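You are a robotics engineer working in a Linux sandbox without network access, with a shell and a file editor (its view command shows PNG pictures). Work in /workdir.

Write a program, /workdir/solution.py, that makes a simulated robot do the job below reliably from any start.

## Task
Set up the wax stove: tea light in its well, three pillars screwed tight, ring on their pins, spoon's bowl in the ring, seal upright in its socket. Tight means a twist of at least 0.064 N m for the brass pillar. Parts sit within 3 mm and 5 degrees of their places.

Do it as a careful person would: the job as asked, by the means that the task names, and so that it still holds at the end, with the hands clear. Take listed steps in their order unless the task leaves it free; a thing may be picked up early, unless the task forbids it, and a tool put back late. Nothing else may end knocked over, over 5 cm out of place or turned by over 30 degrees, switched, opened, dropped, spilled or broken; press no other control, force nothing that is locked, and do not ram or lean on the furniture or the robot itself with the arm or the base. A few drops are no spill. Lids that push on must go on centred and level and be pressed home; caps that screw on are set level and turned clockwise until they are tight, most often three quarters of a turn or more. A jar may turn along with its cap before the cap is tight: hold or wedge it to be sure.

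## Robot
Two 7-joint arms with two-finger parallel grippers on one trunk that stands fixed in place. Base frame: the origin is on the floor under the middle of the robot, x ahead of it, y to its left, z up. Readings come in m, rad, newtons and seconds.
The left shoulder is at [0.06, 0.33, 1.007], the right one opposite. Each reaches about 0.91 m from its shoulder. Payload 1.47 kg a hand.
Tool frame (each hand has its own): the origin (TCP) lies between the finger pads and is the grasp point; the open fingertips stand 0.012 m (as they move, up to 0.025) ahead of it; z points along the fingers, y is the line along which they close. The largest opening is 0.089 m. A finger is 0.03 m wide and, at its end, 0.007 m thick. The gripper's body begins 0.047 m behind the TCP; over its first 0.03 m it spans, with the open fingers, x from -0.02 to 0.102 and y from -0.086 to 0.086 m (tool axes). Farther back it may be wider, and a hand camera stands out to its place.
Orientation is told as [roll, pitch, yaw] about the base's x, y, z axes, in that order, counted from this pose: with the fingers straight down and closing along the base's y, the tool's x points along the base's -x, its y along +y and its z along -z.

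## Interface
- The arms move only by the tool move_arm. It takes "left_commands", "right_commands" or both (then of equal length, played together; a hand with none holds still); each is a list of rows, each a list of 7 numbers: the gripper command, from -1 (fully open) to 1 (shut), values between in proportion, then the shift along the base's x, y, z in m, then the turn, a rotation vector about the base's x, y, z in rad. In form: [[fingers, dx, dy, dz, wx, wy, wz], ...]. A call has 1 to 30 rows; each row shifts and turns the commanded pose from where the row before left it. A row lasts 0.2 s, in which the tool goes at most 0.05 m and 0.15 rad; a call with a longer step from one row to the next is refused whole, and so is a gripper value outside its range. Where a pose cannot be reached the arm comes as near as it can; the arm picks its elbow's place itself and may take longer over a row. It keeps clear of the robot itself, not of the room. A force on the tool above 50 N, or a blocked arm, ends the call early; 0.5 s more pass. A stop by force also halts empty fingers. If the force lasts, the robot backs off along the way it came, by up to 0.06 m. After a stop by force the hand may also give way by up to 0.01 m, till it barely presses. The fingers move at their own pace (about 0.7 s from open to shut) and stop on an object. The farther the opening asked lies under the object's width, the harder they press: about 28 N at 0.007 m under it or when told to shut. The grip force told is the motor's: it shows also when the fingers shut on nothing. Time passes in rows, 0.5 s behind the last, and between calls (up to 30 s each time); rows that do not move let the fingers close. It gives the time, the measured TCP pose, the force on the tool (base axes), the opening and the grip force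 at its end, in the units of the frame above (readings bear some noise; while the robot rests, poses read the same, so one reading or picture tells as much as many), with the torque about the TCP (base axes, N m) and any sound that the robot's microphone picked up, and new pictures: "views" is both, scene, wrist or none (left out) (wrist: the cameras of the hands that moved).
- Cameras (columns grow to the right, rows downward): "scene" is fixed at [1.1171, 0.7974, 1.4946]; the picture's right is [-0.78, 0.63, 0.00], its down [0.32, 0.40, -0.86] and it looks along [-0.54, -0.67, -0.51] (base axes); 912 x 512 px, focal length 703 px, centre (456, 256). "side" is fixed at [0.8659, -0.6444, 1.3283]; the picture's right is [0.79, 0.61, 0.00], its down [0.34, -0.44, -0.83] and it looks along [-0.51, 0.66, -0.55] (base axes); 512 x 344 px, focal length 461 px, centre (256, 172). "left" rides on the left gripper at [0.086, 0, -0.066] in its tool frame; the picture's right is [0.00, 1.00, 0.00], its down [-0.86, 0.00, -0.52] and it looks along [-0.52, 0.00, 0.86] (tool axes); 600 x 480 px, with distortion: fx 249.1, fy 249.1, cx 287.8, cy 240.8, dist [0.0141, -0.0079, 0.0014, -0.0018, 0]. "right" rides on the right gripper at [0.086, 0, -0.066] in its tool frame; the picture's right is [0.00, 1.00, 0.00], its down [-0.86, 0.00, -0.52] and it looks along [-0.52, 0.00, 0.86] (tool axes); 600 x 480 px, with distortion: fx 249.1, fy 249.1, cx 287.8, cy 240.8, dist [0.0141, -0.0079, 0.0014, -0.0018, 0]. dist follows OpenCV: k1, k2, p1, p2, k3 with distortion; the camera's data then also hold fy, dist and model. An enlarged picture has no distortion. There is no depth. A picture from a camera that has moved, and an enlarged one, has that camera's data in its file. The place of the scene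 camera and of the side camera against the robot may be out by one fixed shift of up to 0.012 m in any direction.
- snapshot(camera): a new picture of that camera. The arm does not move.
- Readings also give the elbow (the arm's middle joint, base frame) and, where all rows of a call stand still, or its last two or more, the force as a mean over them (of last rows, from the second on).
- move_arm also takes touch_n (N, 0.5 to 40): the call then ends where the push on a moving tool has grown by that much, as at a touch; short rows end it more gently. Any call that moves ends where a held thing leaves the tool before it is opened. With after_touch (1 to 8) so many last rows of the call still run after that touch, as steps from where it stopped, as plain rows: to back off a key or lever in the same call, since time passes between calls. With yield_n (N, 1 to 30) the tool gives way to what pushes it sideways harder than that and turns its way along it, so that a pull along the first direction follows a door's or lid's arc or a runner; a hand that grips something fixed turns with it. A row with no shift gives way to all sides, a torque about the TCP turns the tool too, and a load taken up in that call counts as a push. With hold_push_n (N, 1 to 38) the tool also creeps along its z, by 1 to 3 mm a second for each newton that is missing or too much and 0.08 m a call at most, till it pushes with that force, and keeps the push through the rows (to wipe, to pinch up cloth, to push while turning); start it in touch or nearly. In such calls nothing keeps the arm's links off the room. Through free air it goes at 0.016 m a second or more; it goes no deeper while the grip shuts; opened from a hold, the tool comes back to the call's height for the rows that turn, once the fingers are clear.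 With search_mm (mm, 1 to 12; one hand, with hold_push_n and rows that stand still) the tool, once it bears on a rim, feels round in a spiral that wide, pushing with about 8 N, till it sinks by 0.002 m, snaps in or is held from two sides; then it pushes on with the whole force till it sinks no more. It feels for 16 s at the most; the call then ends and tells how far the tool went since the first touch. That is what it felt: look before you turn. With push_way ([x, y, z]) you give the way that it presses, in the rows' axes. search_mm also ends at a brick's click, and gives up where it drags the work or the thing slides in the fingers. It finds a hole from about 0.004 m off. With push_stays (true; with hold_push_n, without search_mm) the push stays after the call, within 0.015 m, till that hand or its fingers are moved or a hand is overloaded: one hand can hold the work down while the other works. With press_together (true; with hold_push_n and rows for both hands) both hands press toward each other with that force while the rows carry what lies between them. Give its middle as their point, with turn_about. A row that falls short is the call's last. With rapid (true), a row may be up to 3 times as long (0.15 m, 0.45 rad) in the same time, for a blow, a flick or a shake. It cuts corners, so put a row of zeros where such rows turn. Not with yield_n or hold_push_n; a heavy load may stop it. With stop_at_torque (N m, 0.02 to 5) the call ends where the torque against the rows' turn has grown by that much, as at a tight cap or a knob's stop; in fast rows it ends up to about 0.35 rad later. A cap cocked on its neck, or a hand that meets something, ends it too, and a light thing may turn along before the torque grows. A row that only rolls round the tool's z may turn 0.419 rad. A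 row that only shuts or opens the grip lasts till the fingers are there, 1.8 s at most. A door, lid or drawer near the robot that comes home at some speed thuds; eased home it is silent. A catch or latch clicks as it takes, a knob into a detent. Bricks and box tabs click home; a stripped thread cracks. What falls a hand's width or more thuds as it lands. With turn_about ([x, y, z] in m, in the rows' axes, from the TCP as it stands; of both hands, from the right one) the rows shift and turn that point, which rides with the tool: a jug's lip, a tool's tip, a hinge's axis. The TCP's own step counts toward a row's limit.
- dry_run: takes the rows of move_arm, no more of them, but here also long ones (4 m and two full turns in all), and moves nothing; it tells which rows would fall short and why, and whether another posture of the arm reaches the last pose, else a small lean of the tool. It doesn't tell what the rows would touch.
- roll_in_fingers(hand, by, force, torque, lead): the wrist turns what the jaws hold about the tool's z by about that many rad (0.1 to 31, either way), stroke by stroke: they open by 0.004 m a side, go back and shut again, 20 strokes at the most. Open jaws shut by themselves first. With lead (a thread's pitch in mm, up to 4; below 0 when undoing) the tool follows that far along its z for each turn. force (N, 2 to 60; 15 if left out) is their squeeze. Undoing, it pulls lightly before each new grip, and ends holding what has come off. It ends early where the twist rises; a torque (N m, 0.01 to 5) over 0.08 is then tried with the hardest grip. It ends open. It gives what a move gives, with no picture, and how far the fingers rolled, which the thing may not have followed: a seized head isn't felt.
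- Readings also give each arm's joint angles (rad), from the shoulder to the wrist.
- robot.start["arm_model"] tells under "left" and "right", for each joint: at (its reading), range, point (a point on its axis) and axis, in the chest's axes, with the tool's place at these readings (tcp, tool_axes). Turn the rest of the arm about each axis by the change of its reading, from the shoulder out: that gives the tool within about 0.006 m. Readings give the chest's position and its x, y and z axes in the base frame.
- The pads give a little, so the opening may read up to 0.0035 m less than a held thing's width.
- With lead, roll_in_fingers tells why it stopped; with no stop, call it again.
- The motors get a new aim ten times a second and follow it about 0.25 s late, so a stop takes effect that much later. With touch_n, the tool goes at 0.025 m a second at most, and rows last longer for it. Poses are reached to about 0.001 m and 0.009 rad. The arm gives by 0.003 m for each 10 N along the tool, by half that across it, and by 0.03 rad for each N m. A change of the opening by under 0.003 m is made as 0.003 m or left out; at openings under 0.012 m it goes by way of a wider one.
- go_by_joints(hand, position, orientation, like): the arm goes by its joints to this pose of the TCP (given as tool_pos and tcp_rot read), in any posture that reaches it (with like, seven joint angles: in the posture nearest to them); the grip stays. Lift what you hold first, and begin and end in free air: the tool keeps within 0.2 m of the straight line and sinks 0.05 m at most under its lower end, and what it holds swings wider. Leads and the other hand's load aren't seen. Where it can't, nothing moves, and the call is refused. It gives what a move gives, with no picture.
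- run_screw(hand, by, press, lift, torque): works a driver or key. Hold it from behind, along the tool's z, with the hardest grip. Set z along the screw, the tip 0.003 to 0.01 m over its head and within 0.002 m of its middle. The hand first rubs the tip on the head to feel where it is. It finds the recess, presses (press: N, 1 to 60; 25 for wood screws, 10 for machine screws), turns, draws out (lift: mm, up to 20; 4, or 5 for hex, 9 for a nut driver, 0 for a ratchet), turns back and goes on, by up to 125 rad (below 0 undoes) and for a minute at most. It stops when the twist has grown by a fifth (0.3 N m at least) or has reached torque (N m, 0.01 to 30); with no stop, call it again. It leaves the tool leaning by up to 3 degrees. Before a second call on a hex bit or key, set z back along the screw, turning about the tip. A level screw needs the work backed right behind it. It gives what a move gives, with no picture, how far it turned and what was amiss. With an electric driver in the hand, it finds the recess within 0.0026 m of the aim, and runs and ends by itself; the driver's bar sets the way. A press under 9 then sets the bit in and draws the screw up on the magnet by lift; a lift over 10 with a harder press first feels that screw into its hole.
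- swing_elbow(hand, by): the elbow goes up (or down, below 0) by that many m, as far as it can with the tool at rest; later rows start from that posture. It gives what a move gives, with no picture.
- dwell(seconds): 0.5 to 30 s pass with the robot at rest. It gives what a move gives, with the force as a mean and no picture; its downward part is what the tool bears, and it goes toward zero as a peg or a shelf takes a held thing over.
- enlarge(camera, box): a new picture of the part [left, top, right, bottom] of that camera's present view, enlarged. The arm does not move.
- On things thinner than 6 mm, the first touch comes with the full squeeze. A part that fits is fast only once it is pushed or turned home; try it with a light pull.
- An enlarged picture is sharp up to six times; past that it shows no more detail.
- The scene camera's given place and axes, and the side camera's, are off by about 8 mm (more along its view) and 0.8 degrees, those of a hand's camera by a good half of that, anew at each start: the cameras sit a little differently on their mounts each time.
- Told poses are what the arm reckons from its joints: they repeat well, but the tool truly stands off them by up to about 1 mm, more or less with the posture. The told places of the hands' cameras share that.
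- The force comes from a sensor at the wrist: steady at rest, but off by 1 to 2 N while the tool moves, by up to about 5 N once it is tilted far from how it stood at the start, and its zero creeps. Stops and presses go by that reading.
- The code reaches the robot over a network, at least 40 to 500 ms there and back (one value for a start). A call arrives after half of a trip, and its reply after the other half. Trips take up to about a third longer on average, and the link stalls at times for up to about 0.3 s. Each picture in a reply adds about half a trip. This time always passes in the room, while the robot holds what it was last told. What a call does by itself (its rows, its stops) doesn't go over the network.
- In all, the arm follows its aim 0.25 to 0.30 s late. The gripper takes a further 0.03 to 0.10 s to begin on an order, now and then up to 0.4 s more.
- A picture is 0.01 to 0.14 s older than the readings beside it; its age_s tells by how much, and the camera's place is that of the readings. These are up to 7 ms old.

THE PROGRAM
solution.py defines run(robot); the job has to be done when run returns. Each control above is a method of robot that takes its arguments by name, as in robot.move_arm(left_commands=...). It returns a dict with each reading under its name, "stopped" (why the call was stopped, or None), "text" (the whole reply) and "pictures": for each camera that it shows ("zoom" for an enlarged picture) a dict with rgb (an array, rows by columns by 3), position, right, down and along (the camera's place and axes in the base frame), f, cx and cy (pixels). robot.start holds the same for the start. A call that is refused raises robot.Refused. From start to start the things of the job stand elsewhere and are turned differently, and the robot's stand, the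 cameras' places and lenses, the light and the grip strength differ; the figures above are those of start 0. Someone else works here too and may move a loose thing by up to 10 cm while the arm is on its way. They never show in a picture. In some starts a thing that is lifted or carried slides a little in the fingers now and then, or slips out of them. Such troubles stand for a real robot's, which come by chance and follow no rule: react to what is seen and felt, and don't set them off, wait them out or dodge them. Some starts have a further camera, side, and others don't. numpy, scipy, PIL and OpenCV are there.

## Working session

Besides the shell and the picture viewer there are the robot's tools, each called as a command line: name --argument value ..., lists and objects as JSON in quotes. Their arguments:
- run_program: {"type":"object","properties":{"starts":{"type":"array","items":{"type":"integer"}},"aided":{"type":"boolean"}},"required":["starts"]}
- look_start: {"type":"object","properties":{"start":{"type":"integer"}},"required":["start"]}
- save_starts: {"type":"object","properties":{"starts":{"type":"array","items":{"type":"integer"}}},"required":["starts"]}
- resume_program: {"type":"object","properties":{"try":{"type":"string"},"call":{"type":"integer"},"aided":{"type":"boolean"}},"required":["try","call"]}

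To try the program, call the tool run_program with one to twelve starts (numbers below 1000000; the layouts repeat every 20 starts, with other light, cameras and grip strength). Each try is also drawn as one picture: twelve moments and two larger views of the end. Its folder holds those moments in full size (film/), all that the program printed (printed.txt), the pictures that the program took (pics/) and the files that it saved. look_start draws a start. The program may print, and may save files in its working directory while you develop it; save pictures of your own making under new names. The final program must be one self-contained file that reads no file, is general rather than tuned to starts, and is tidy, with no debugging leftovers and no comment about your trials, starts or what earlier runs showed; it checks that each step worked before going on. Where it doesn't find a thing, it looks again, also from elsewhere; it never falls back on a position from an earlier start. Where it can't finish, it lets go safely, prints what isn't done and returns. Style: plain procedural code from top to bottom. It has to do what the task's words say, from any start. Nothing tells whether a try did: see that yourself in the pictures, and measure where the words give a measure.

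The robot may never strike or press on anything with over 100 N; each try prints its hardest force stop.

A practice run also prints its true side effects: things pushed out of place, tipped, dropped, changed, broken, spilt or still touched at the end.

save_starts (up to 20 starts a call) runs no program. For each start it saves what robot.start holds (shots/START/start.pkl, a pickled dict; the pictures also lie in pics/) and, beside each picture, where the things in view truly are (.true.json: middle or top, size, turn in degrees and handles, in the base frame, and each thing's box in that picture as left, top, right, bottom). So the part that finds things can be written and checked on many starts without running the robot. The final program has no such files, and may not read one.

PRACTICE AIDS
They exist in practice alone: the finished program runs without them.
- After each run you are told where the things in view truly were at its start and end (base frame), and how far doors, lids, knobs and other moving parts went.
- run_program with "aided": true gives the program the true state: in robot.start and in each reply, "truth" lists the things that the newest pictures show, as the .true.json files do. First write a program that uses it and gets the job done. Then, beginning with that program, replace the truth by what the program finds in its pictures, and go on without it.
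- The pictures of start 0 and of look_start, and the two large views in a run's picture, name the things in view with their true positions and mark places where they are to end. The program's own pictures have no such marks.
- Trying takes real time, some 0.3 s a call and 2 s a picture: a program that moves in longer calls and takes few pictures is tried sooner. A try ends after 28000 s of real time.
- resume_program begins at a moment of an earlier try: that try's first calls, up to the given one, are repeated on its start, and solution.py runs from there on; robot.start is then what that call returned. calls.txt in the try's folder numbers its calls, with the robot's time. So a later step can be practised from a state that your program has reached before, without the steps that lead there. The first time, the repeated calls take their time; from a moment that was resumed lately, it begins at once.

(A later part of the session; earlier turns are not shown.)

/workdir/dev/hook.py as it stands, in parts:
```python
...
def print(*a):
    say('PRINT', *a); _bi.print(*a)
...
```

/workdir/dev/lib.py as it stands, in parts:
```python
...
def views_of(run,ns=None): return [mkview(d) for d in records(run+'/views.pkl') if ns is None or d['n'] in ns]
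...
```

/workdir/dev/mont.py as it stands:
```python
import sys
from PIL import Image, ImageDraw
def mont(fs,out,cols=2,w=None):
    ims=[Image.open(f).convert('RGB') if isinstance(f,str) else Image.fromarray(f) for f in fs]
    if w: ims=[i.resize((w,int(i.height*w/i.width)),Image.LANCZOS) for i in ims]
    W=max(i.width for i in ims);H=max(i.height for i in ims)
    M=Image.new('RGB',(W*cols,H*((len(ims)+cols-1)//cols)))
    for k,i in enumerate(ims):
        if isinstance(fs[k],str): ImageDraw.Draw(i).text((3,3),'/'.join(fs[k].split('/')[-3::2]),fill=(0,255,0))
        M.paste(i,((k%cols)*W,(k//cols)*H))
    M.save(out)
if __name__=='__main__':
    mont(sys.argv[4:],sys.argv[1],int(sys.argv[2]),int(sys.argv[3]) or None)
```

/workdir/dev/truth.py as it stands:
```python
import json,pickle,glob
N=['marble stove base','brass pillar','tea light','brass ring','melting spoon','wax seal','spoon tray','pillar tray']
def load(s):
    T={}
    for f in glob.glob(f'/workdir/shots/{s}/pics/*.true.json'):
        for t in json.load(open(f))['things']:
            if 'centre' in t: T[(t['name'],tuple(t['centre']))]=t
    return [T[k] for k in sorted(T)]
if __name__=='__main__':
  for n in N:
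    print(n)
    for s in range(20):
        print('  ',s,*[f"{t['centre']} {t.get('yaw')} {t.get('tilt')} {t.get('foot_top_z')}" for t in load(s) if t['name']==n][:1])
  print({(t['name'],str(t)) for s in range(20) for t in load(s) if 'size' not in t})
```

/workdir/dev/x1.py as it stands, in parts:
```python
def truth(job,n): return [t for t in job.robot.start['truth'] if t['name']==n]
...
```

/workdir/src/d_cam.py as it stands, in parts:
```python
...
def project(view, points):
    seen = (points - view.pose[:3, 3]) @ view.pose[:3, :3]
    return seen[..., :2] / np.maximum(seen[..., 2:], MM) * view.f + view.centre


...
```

```bash
cd /workdir; awk '$1>1010 && $1<1420' runs/009_start24/dbg.txt | grep -v "detect \(ring\|spoon\|seal\)" | cut -c1-230 | head -70
```

```text
1011.7 #467 mv11 r  [ 438.3 -199.2 1021.6] F [0.0, -0.3, -0.2] gap 88.8 j7 -2.0 
1016.8 #470 mv13 r  [ 590.6 -159.1 1019.4] F [-0.2, 0.1, -0.2] gap 88.8 j7 -1.0 
1018.0    detect pillar [469, 472] 1.1s [0.07 0.13 0.17 0.17 0.18 0.21 0.14 0.15 0.14] 
1026.4 #473 mv8 r  [ 330.2 -419.5 1079.1] F [-0.3, 0.0, -0.3] gap 88.8 j7 -2.0 
1028.8 #474 mv7 l  [ 592.3  438.8 1019.7] F [0.4, 0.8, 1.0] gap 88.4 j7 -0.6 
1033.8 #477 mv13 l  [ 439.9  399.  1020.3] F [0.5, 0.6, 1.8] gap 88.4 j7 -2.4 
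1035.0    detect pillar [476, 479] 1.1s [0.49 0.32 0.35 0.49 0.29 0.6  0.24 0.25 0.33] [624.9 368.  753.7] ax [-0.  0.] yaw -0.1
1035.0 PLAN pillar left 2.2s cost 0.2 open 26 held [ 0.  0. 45.] ax [-0. -0.] yaw -19.9 seat [-67.1 -14.5   0. ] ax [0. 0.] yaw 80.0 lean 0.00 tw 2.73 st 0.492 lean 0.00 tw 2.93 st 0.504
1047.1 #481 mv14 l  [624.5 367.5 886.2] F [0.4, 0.5, 1.6] gap 88.4 j7 -0.4 
1048.7 #482 mv1 l  [624.5 367.5 886.3] F [0.3, 0.5, 1.5] gap 25.2 j7 -0.4 
1049.9    fit pillar [484] [625.3 369.9 754.7] ax [-0. -0.] yaw 0.3 q 0.61 moved [0.4 1.9 1. ]
1049.9    fit pillar [476, 479, 484] [625.5 369.8 755.2] ax [-0. -0.] yaw 0.5 q 0.47 moved [0.6 1.8 1.5]
1054.5 #485 mv9 l touch_n=3 [625.  370.1 800.3] F [0.6, 0.7, 1.5] gap 25.2 j7 -0.4 
1056.7 #487 mv1 l  [624.7 370.  800. ] F [0.4, 0.7, 1.5] gap 25.2 j7 -0.4 
1059.0 #489 mv1 l  [626.2 370.3 799.6] F [0.2, 0.6, 1.5] gap 25.2 j7 -0.4 
1061.2 #491 mv1 l  [625.6 369.2 801.3] F [0.5, 0.5, 1.5] gap 25.2 j7 -0.4 
1062.4    fit pillar [493] [623.9 370.2 756.7] ax [-0. -0.] yaw 0.3 q 0.72 moved [-1.7  0.4  1.5]
1062.4    fit pillar [476, 479, 484, 493] [625.4 369.7 755.8] ax [-0. -0.] yaw 1.4 q 0.54 moved [-0.1 -0.   0.6]
1064.0 #494 mv1 l  [625.5 369.4 801. ] F [0.5, 0.6, 1.5] gap 12.0 j7 -0.4 
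1066.8 #496 mv4 l  [625.  369.3 918.4] F [0.5, 0.5, 0.6] gap 12.0 j7 -0.4 
1069.3 #497 mv8 l  [597.9 121.3 917.9] F [0.7, 0.7, 1.0] gap 12.0 j7 -0.2 
1070.5    load [499] [-0.3 -0.1 45.2] ax [ 0.1 -0.2] yaw -21.3 -> [-13.8  -0.   51.1] ax [16.6 -0.2] yaw -22.1 q [0.   0.   0.   0.   0.67 0.   0.   0.   0.   0.   0.  ] slid 15.8
1070.5    fit base [499] [607.9  53.  780.8] ax [-0.1  0.1] yaw -93.6 q 0.96 moved [0.2 0.  0.2]
1072.0 #500 mv1 l  [597.3 121.2 925.9] F [0.5, 0.7, 1.0] gap 12.0 j7 -0.2 
1073.4 #501 mv3 l  [596.7 120.9 927. ] F [0.7, 1.0, 1.2] gap 12.0 j7 -0.3 
1074.6    load [503] [-13.8  -0.   51.1] ax [16.6 -0.2] yaw -22.1 -> [-13.2  -0.   50.1] ax [15.6 -0.2] yaw -22.0 q [0.7] slid 1.3
1074.6    fit base [503] [608.1  53.  781.1] ax [-0.1  0.1] yaw -93.6 q 0.97 moved [0.2 0.  0.2]
1078.9 #504 mv8 l touch_n=3 [596.6 121.2 848.2] F [0.6, 0.7, 1.1] gap 12.0 j7 -0.2 
1080.2    load [506] [-13.2  -0.   50.1] ax [15.6 -0.2] yaw -22.0 -> [-12.6   0.1  50. ] ax [15.2 -0.2] yaw -22.0 q [0.68] slid 0.6
1080.2    fit base [506] [607.8  52.8 780.8] ax [-0.1  0.1] yaw -93.6 q 0.99 moved [-0.2 -0.2 -0.2]
1081.7 #507 mv1 l touch_n=3 [597.2 121.1 844.7] F [0.6, 0.6, 1.0] gap 12.0 j7 -0.2 
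1083.9 #509 mv1 l  [596.9 121.2 844.4] F [0.7, 0.7, 1.1] gap 12.0 j7 -0.2 
1086.1 #511 mv1 l  [596.  120.2 844.1] F [0.6, 0.6, 1.2] gap 12.0 j7 -0.2 
1088.3 #513 mv1 l  [595.8 121.8 843.9] F [0.4, 0.7, 1.1] gap 12.0 j7 -0.2 
1090.5 #515 mv1 l  [596.8 121.1 845. ] F [0.4, 0.6, 1.0] gap 12.0 j7 -0.2 
1094.0 #517 mv7 l touch_n=3 [596.9 121.2 831.8] F [0.5, 0.6, 1.3] gap 12.0 j7 -0.2 
1096.5 #519 mv1 l  [597.  121.1 832.1] F [0.4, 0.7, 1.7] gap 21.6 j7 -0.2 
1097.9 #520 mv3 l  [596.6 121.6 901.9] F [0.7, 0.4, 1.6] gap 21.6 j7 -0.3 
1099.5 #521 mv4 l  [597.7 120.4 897.6] F [0.3, 0.3, 1.7] gap 21.6 j7 0.1 
1100.5 #522 mv1 l  [597.6 120.1 897.7] F [0.2, 0.6, 1.6] gap 25.6 j7 0.1 
1101.7    fit base [524] [607.9  52.8 780.8] ax [-0.1  0.1] yaw -93.6 q 0.94 moved [ 0.1  0.  -0. ]
1105.7 #525 mv7 l touch_n=3 [597.1 120.4 828.2] F [0.3, 0.4, 1.6] gap 25.6 j7 0.1 
1107.9 #527 mv1 l  [597.1 120.6 828.3] F [0.4, 0.6, 1.6] gap 25.6 j7 0.1 
1110.1 #529 mv1 l  [597.9 121.4 827.3] F [0.3, 0.4, 1.5] gap 25.6 j7 0.1 
1112.3 #531 mv1 l  [598.2 119.9 828.4] F [0.3, 0.4, 1.1] gap 25.6 j7 0.1 
1114.5 #533 mv1 l  [597.7 121.2 828.3] F [0.4, 0.4, 1.4] gap 25.6 j7 0.1 
1118.4 #535 roll_in_fingers l by=22 force=15 torque=0.085 lead=0.8 [597.8 121.3 828.2] F [0.1, 0.2, 1.2] gap 0.0 j7 0.1 the jaws are shut, and hold nothing fingers rolled: 0.0 strokes: 0
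1120.7 #536 roll_in_fingers l by=22 force=15 torque=0.085 lead=0.8 [597.8 121.3 828.2] F [0.2, 0.3, 1.2] gap 0.0 j7 0.1 the jaws are shut, and hold nothing fingers rolled: 0.0 strokes: 0
1121.8 #537 mv1 l  [597.8 121.3 828.2] F [0.1, 0.3, 1.1] gap 26.0 j7 0.1 
1121.8 PRINT Setback: the pillar did not come tight
1123.2 #538 mv3 l  [596.6 121.5 897.8] F [0.0, 0.4, 0.9] gap 26.0 j7 0.1 
1123.2 BRING pillar after call 538
1124.6 #539 mv1 l  [596.8 121.3 898.1] F [0.2, 0.4, 1.0] gap 88.8 j7 0.1 
1126.3 #540 mv4 l  [645.6  70.6 969.2] F [-0.1, 0.3, 1.3] gap 88.8 j7 -0.3 
1131.4 #543 mv13 l  [541.8  80.2 969.1] F [0.1, 0.4, 1.2] gap 88.8 j7 -1.9 
1132.7    detect pillar [542, 545] 0.9s [0.52 0.41 0.38 0.39 0.33 0.36 0.22 0.2  0.4 ] [671.8 200.9 764.9] ax [-75.9  14.1] yaw -64.2
1132.7 PLAN pillar left 1.6s cost 3.7 open 26 held [ 8.6  0.  43.5] ax [-44.3  -0. ] yaw 179.8 seat [-67.1 -14.5   0. ] ax [0. 0.] yaw -10.0 lean 0.80 tw 3.10 st 0.372 lean 0.77 tw 4.80 st 0.509
1143.5 #547 mv22 l  [636.3 209.  892.3] F [0.9, 0.4, 1.3] gap 88.8 j7 0.1 
1145.1 #548 mv1 l  [636.5 209.2 892.4] F [0.5, 0.7, 1.4] gap 25.6 j7 0.1 
1146.4    fit pillar [550] [673.5 200.6 760.7] ax [-77.2  12.5] yaw -177.4 q 1.00 moved [ 1.7 -0.3 -4.3]
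1146.4    fit pillar [542, 545, 550] [673.2 200.7 764.3] ax [-77.3  12.4] yaw -144.2 q 0.72 moved [ 1.4 -0.2 -0.7]
1152.0 #551 mv11 l touch_n=3 [637.2 208.9 792.3] F [0.9, 0.8, 1.5] gap 25.6 j7 0.0 row 11 (left hand): TOUCH
1152.0 PRINT Setback: the fingers met something beside the pillar
1153.7 #552 mv4 l  [636.1 208.9 901.2] F [0.7, 0.4, 1.8] gap 25.6 j7 0.1 
1153.7 BRING pillar after call 552
1155.0 #553 mv1 l  [636.8 209.3 901.8] F [0.9, 0.7, 1.5] gap 88.8 j7 0.1 
1157.8 #554 mv9 l  [721.2 160.3 970.6] F [0.1, 0.4, 1.2] gap 88.8 j7 -0.3 
1163.7 #557 mv13 l  [624.  151.8 969.5] F [0.4, 0.3, 1.2] gap 88.8 j7 -1.8 
1164.9    detect pillar [556, 559] 0.7s [0.34 0.58 0.41 0.34 0.6  0.35 0.55 0.38 0.57] [672.1 201.1 766. ] ax [-76.2  13.6] yaw -0.7
1164.9 PRINT Setback: no way was found to take the pillar
```

```bash
cd /workdir; awk '$1>160' runs/009_start39/dbg.txt | grep -v "detect \(ring\|spoon\|seal\)" | cut -c1-230 | sed -n '1,48p;100,135p'
```

```text
 163.2 #104 mv3 l  [649.6 312.4 886.4] F [0.2, 0.2, 0.0] gap 88.8 j7 -0.6 
 164.4 #105 mv1 l  [649.5 312.7 885.9] F [0.3, -0.2, 0.1] gap 25.7 j7 -0.6 
 165.5    fit pillar [107] [649.  312.3 766.7] ax [-0. -0.] yaw 0.4 q 0.96 moved [-0.4 -0.2  0.3]
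 165.5    fit pillar [99, 102, 107] [649.1 312.3 766.7] ax [ 0. -0.] yaw 1.0 q 0.70 moved [-0.4 -0.2  0.3]
 169.2 #108 mv8 l touch_n=3 [648.7 311.8 811.3] F [0.3, -0.1, 0.3] gap 25.7 j7 -0.7 
 171.2 #110 mv1 l  [649.5 312.4 811.7] F [0.3, -0.2, 0.2] gap 25.7 j7 -0.7 
 172.2    fit pillar [112] [648.6 311.9 766.5] ax [ 0. -0.] yaw 1.2 q 1.00 moved [-0.5 -0.4 -0.1]
 172.2    fit pillar [99, 102, 107, 112] [649.1 312.  766.9] ax [ 0. -0.] yaw 1.2 q 0.80 moved [-0.  -0.4  0.3]
 173.4 #113 mv1 l  [649.4 312.3 811.8] F [-0.1, -0.7, 0.2] gap 11.9 j7 -0.7 
 175.9 #115 mv4 l  [649.5 312.9 919.2] F [0.1, 0.1, -0.6] gap 11.9 j7 -0.6 
 178.7 #116 mv7 l  [641.   78.2 918.9] F [0.3, 0.1, -0.5] gap 11.9 j7 -0.3 
 179.8    load [118] [-0.4  0.6 44.9] ax [ 0.1 -0.2] yaw -11.2 -> [-1.   0.3 45.4] ax [ 0.2 -0.2] yaw -11.2 q [0.95] slid 0.9
 179.8    fit base [118] [679.6  43.4 782.8] ax [-1.  -0.1] yaw -7.4 q 0.95 moved [-0.   0.3 -0.1]
 184.5 #119 mv8 l touch_n=3 [640.9  77.4 843.7] F [0.1, 0.2, -0.1] gap 11.9 j7 -0.4 
 185.6    load [121] [-1.   0.3 45.4] ax [ 0.2 -0.2] yaw -11.2 -> [-1.3  0.2 45.8] ax [-0.3 -0.2] yaw -11.2 q [0.88] slid 0.9
 185.6    fit base [121] [679.5  42.8 782.8] ax [-1.  -0.1] yaw -7.5 q 0.93 moved [-0.1 -0.6  0. ]
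 186.6 #122 mv1 l touch_n=3 [642.1  75.6 840.2] F [0.5, 0.3, -0.4] gap 11.9 j7 -0.3 
 188.5 #124 mv1 l  [642.   75.8 840.1] F [0.4, 0.2, -0.3] gap 11.9 j7 -0.3 
 190.4 #126 mv1 l  [641.5  76.7 839.8] F [0.3, -0.1, -0.4] gap 11.9 j7 -0.3 
 192.5 #128 mv1 l  [642.2  76.  840.6] F [0.6, -0.1, 0.1] gap 11.9 j7 -0.3 
 194.4 #130 mv1 l  [641.3  77.  839.9] F [0.0, 0.1, -0.1] gap 11.9 j7 -0.3 
 197.7 #132 mv7 l touch_n=3 [641.5  77.  829.1] F [-0.4, 0.2, 0.5] gap 11.9 j7 -0.4 row 7 (left hand): TOUCH
 266.6 #134 roll_in_fingers l by=22 force=15 torque=0.085 lead=0.8 [640.8  77.4 826.5] F [0.2, -0.4, 0.0] gap 18.5 j7 -1.7 the twist at the wrist rose to the torque asked for fingers rolled: 17.959 strokes: 8
 277.1 #135 roll_in_fingers l by=0.5 force=15 torque=0.1 [640.9  77.5 826.5] F [-0.6, -0.3, 0.0] gap 18.5 j7 -1.7 the twist at the wrist rose to the torque asked for fingers rolled: 0.017 strokes: 2
 278.1 #136 mv1 l  [640.9  77.5 826.5] F [-0.5, -0.2, 0.0] gap 25.7 j7 -1.7 
 279.3 #137 mv3 l  [640.3  77.3 899. ] F [0.3, 0.0, -0.1] gap 25.7 j7 -1.7 
 280.4    fit base [139] [679.2  43.4 782.4] ax [-1.  -0.1] yaw -7.6 q 1.00 moved [-0.3  0.6 -0.3]
 280.4    fit pillar [139] [641.9  78.3 780.6] ax [-1.1 -0.2] yaw -5.3 q 0.95 moved [ 0.5  0.5 -1.3]
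 280.4 BRING pillar after call 139
 283.6 #140 mv11 l  [ 329.8  420.  1078.4] F [0.0, -0.2, 0.1] gap 25.7 j7 -1.6 
 286.6 #141 mv12 r  [ 567.7   92.2 1023.7] F [0.4, -0.8, -0.3] gap 88.8 j7 -0.8 
 291.3 #144 mv14 r  [ 449.9    1.3 1020.5] F [0.2, -0.7, -0.4] gap 88.8 j7 -2.5 
 292.4    detect pillar [143, 146] 1.1s [0.23 0.23 0.16 0.24 0.19 0.18 0.14 0.15 0.12] 
 300.7 #147 mv14 r  [ 329.5 -420.3 1079.5] F [0.1, -0.5, -0.2] gap 88.8 j7 -1.3 
 302.1 #148 mv1 l  [ 330.3  419.3 1078.5] F [-0.2, -0.2, 0.2] gap 88.8 j7 -1.6 
 304.3 #149 mv8 l  [ 612.5  170.4 1021.8] F [0.1, -0.1, 1.1] gap 88.8 j7 -0.5 
 308.9 #152 mv13 l  [ 458.8  207.9 1021.2] F [0.2, 0.0, 0.4] gap 88.8 j7 -2.5 
 310.0    detect pillar [151, 154] 1.1s [0.44 0.26 0.33 0.38 0.42 0.23 0.4  0.16 0.34] 
 317.6 #155 mv10 l  [ 329.3  419.9 1079.7] F [-0.5, 0.0, 0.0] gap 88.8 j7 -1.7 
 320.6 #156 mv8 r  [ 590.2 -161.5 1022. ] F [0.3, -0.9, -0.7] gap 88.8 j7 -0.7 
 325.8 #159 mv13 r  [ 438.  -199.2 1019.9] F [0.5, -0.8, -0.4] gap 88.8 j7 -2.3 
 326.9    detect pillar [158, 161] 1.1s [0.23 0.   0.   0.17 0.25 0.19 0.26 0.27 0.09] 
 334.8 #162 mv11 r  [ 329.9 -420.3 1079.7] F [0.4, -0.7, -0.2] gap 88.8 j7 -1.4 
 336.9 #163 mv7 l  [ 440.   399.6 1021. ] F [-0.5, -0.1, 0.8] gap 88.8 j7 -2.4 
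 341.3 #166 mv13 l  [ 591.8  439.7 1020.6] F [0.0, 0.0, 0.5] gap 88.8 j7 -0.6 
 342.4    detect pillar [165, 168] 1.2s [0.52 0.48 0.48 0.64 0.44 0.5  0.23 0.6  0.33] [672.7 417.7 774.5] ax [74.9 15. ] yaw 10.8 | [720.7 372.  759.6] ax [-83.7  -6.3] yaw -165.4
 342.4 PRINT Setback: no way was found to take the pillar
 342.4 BRING pillar after call 168
 555.3 #240 mv2 l  [ 725.5   92.3 1031.7] F [-0.1, 0.2, 0.4] gap 88.8 j7 -0.6 
 560.9 #243 mv15 l  [ 626.3  126.6 1020.8] F [0.0, 0.2, 0.1] gap 88.8 j7 -2.4 
 562.0    detect pillar [242, 245] 1.0s [0.38 0.39 0.23 0.28 0.3  0.25 0.   0.51 0.  ] 
 569.7 #246 mv11 l  [ 330.1  420.1 1079.5] F [-0.2, 0.0, 0.2] gap 88.8 j7 -1.6 
 573.5 #247 mv12 r  [ 567.3   92.3 1024.5] F [0.0, -0.9, -0.7] gap 88.8 j7 -0.7 
 578.9 #250 mv14 r  [ 449.4    1.7 1020.7] F [0.1, -1.0, -0.2] gap 88.8 j7 -2.4 
 580.0    detect pillar [249, 252] 0.7s [0.25 0.33 0.23 0.16 0.17 0.25 0.2  0.16 0.21] 
 586.8 #253 mv13 r  [ 329.8 -419.9 1078.5] F [-0.6, -0.9, -0.8] gap 88.8 j7 -1.4 
 590.2 #254 mv10 l  [ 459.5  207.9 1021.7] F [-0.4, 0.5, -0.1] gap 88.8 j7 -2.4 
 594.7 #257 mv13 l  [ 611.4  171.1 1021.7] F [0.0, 0.0, 0.0] gap 88.8 j7 -0.6 
 595.7    detect pillar [256, 259] 1.0s [0.38 0.36 0.26 0.56 0.3  0.46 0.56 0.62 0.48] [669.9  65.8 747.7] ax [-0. -0.] yaw -0.3
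 595.7 PRINT Setback: no way was found to take the pillar
 595.7 BRING pillar after call 259
 604.4 #260 mv4 l  [694.7  23.9 975.7] F [-0.5, 0.3, -0.2] gap 88.8 j7 -0.4 
 609.4 #263 mv14 l  [612.   26.7 970.9] F [-0.2, 0.3, -0.2] gap 88.8 j7 -1.9 
 610.5    detect pillar [262, 265] 0.8s [0.55 0.54 0.52 0.14 0.14 0.23 0.16 0.14 0.15] 
 615.7 #266 mv3 l  [ 625.7  125.7 1020.9] F [-0.4, 0.3, -0.9] gap 88.8 j7 -2.3 
 620.7 #269 mv15 l  [ 725.1   93.2 1032.8] F [-0.1, 0.5, -0.3] gap 88.8 j7 -0.6 
 621.8    detect pillar [268, 271] 1.1s [0.42 0.37 0.27 0.24 0.25 0.28 0.26 0.   0.  ] 
 629.7 #272 mv11 l  [ 330.7  419.1 1079. ] F [-0.1, 0.7, -0.1] gap 88.8 j7 -1.5 
 632.9 #273 mv13 r  [ 450.     1.9 1020.3] F [0.1, -0.9, -0.4] gap 88.8 j7 -2.4 
 637.7 #276 mv14 r  [ 567.    92.2 1023.4] F [-0.5, -1.3, -0.3] gap 88.8 j7 -0.7 
 638.7    detect pillar [275, 278] 1.1s [0.27 0.38 0.19 0.26 0.19 0.26 0.18 0.15 0.14] 
 647.4 #279 mv12 r  [ 331.3 -419.5 1079.9] F [0.0, -1.0, -0.6] gap 88.8 j7 -1.2 
 649.8 #280 mv8 l  [ 612.4  170.5 1020.3] F [-0.6, 0.4, -0.7] gap 88.8 j7 -0.6 
 654.2 #283 mv13 l  [ 458.9  207.9 1020.7] F [-0.3, 0.3, -0.5] gap 88.8 j7 -2.4 
 655.3    detect pillar [282, 285] 1.1s [0.26 0.3  0.17 0.29 0.54 0.44 0.23 0.48 0.68] [666.   67.5 752.6] ax [-0. -0.] yaw -0.4
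 655.3 PRINT Setback: no way was found to take the pillar
 655.3 BRING pillar after call 285
 665.6 #286 mv5 l  [608.4  29.7 970.7] F [-0.6, 0.9, -0.1] gap 88.8 j7 -2.0 
 670.4 #289 mv14 l  [690.7  25.4 976.7] F [-0.4, 0.8, 0.0] gap 88.8 j7 -0.4 
 671.4    detect pillar [288, 291] 0.9s [0.54 0.52 0.52 0.14 0.27 0.29 0.15 0.14 0.16] 
 677.3 #292 mv2 l  [ 725.4   92.1 1031. ] F [-0.1, 0.7, 0.0] gap 88.8 j7 -0.6 
 682.1 #295 mv15 l  [ 626.3  125.7 1020.4] F [-0.6, 1.0, -0.1] gap 88.8 j7 -2.4 
 683.2    detect pillar [294, 297] 1.0s [0.41 0.39 0.26 0.28 0.29 0.28 0.   0.51 0.  ] 
 691.0 #298 mv11 l  [ 329.9  419.4 1079.4] F [-0.7, 0.7, 0.0] gap 88.8 j7 -1.7 
```

```bash
cd /workdir
python3 - <<'EOF'
exec(open('dev/lib.py').read())
from truth import N
import collections
d=collections.defaultdict(list)
for s in range(20):
    for t in truth(s):
        if t['name'] not in N and 'foot_top_z' in t: d[t['name']].append((t['foot_top_z'][1]-.759,t['centre'][0],t['centre'][1]))
for k,v in sorted(d.items(),key=lambda kv:-max(a[0] for a in kv[1]))[:10]:
    v=np.array(v); print(k,len(v),'top %.3f'%v[:,0].max(),'x %.2f..%.2f'%(v[:,1].min(),v[:,1].max()),'y %.2f..%.2f'%(v[:,2].min(),v[:,2].max()))
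V=views_of('runs/009_start24',[26,29])
ims=[]
for v in V:
    c=project(v,np.array([.51,-.11,.77])); k=3; size=600
    ims.append(cv2.warpAffine(v.rgb,np.array([[k,0,size/2-k*c[0]],[0,k,size/2-k*c[1]]]),(size,size),flags=cv2.INTER_CUBIC))
mont(ims,'dev/m.png',2,600)
EOF
```

```text
brush cap 12 top 0.019 x 0.60..0.75 y -0.36..-0.21
mixing saucer 5 top 0.018 x 0.68..0.72 y -0.49..-0.34
water brush 5 top 0.016 x 0.71..0.76 y -0.08..0.02
cherry pencil 3 top 0.013 x 0.72..0.82 y 0.20..0.30
lemon pencil 5 top 0.013 x 0.69..0.84 y 0.16..0.31
magenta pencil 1 top 0.013 x 0.82..0.82 y 0.29..0.29
orange pencil 4 top 0.013 x 0.70..0.80 y 0.15..0.30
scarlet pencil 3 top 0.013 x 0.71..0.81 y 0.20..0.30
yellow pencil 4 top 0.013 x 0.69..0.80 y 0.16..0.31
chipboard gift tag 1 top 0.003 x 0.81..0.81 y 0.64..0.64
```

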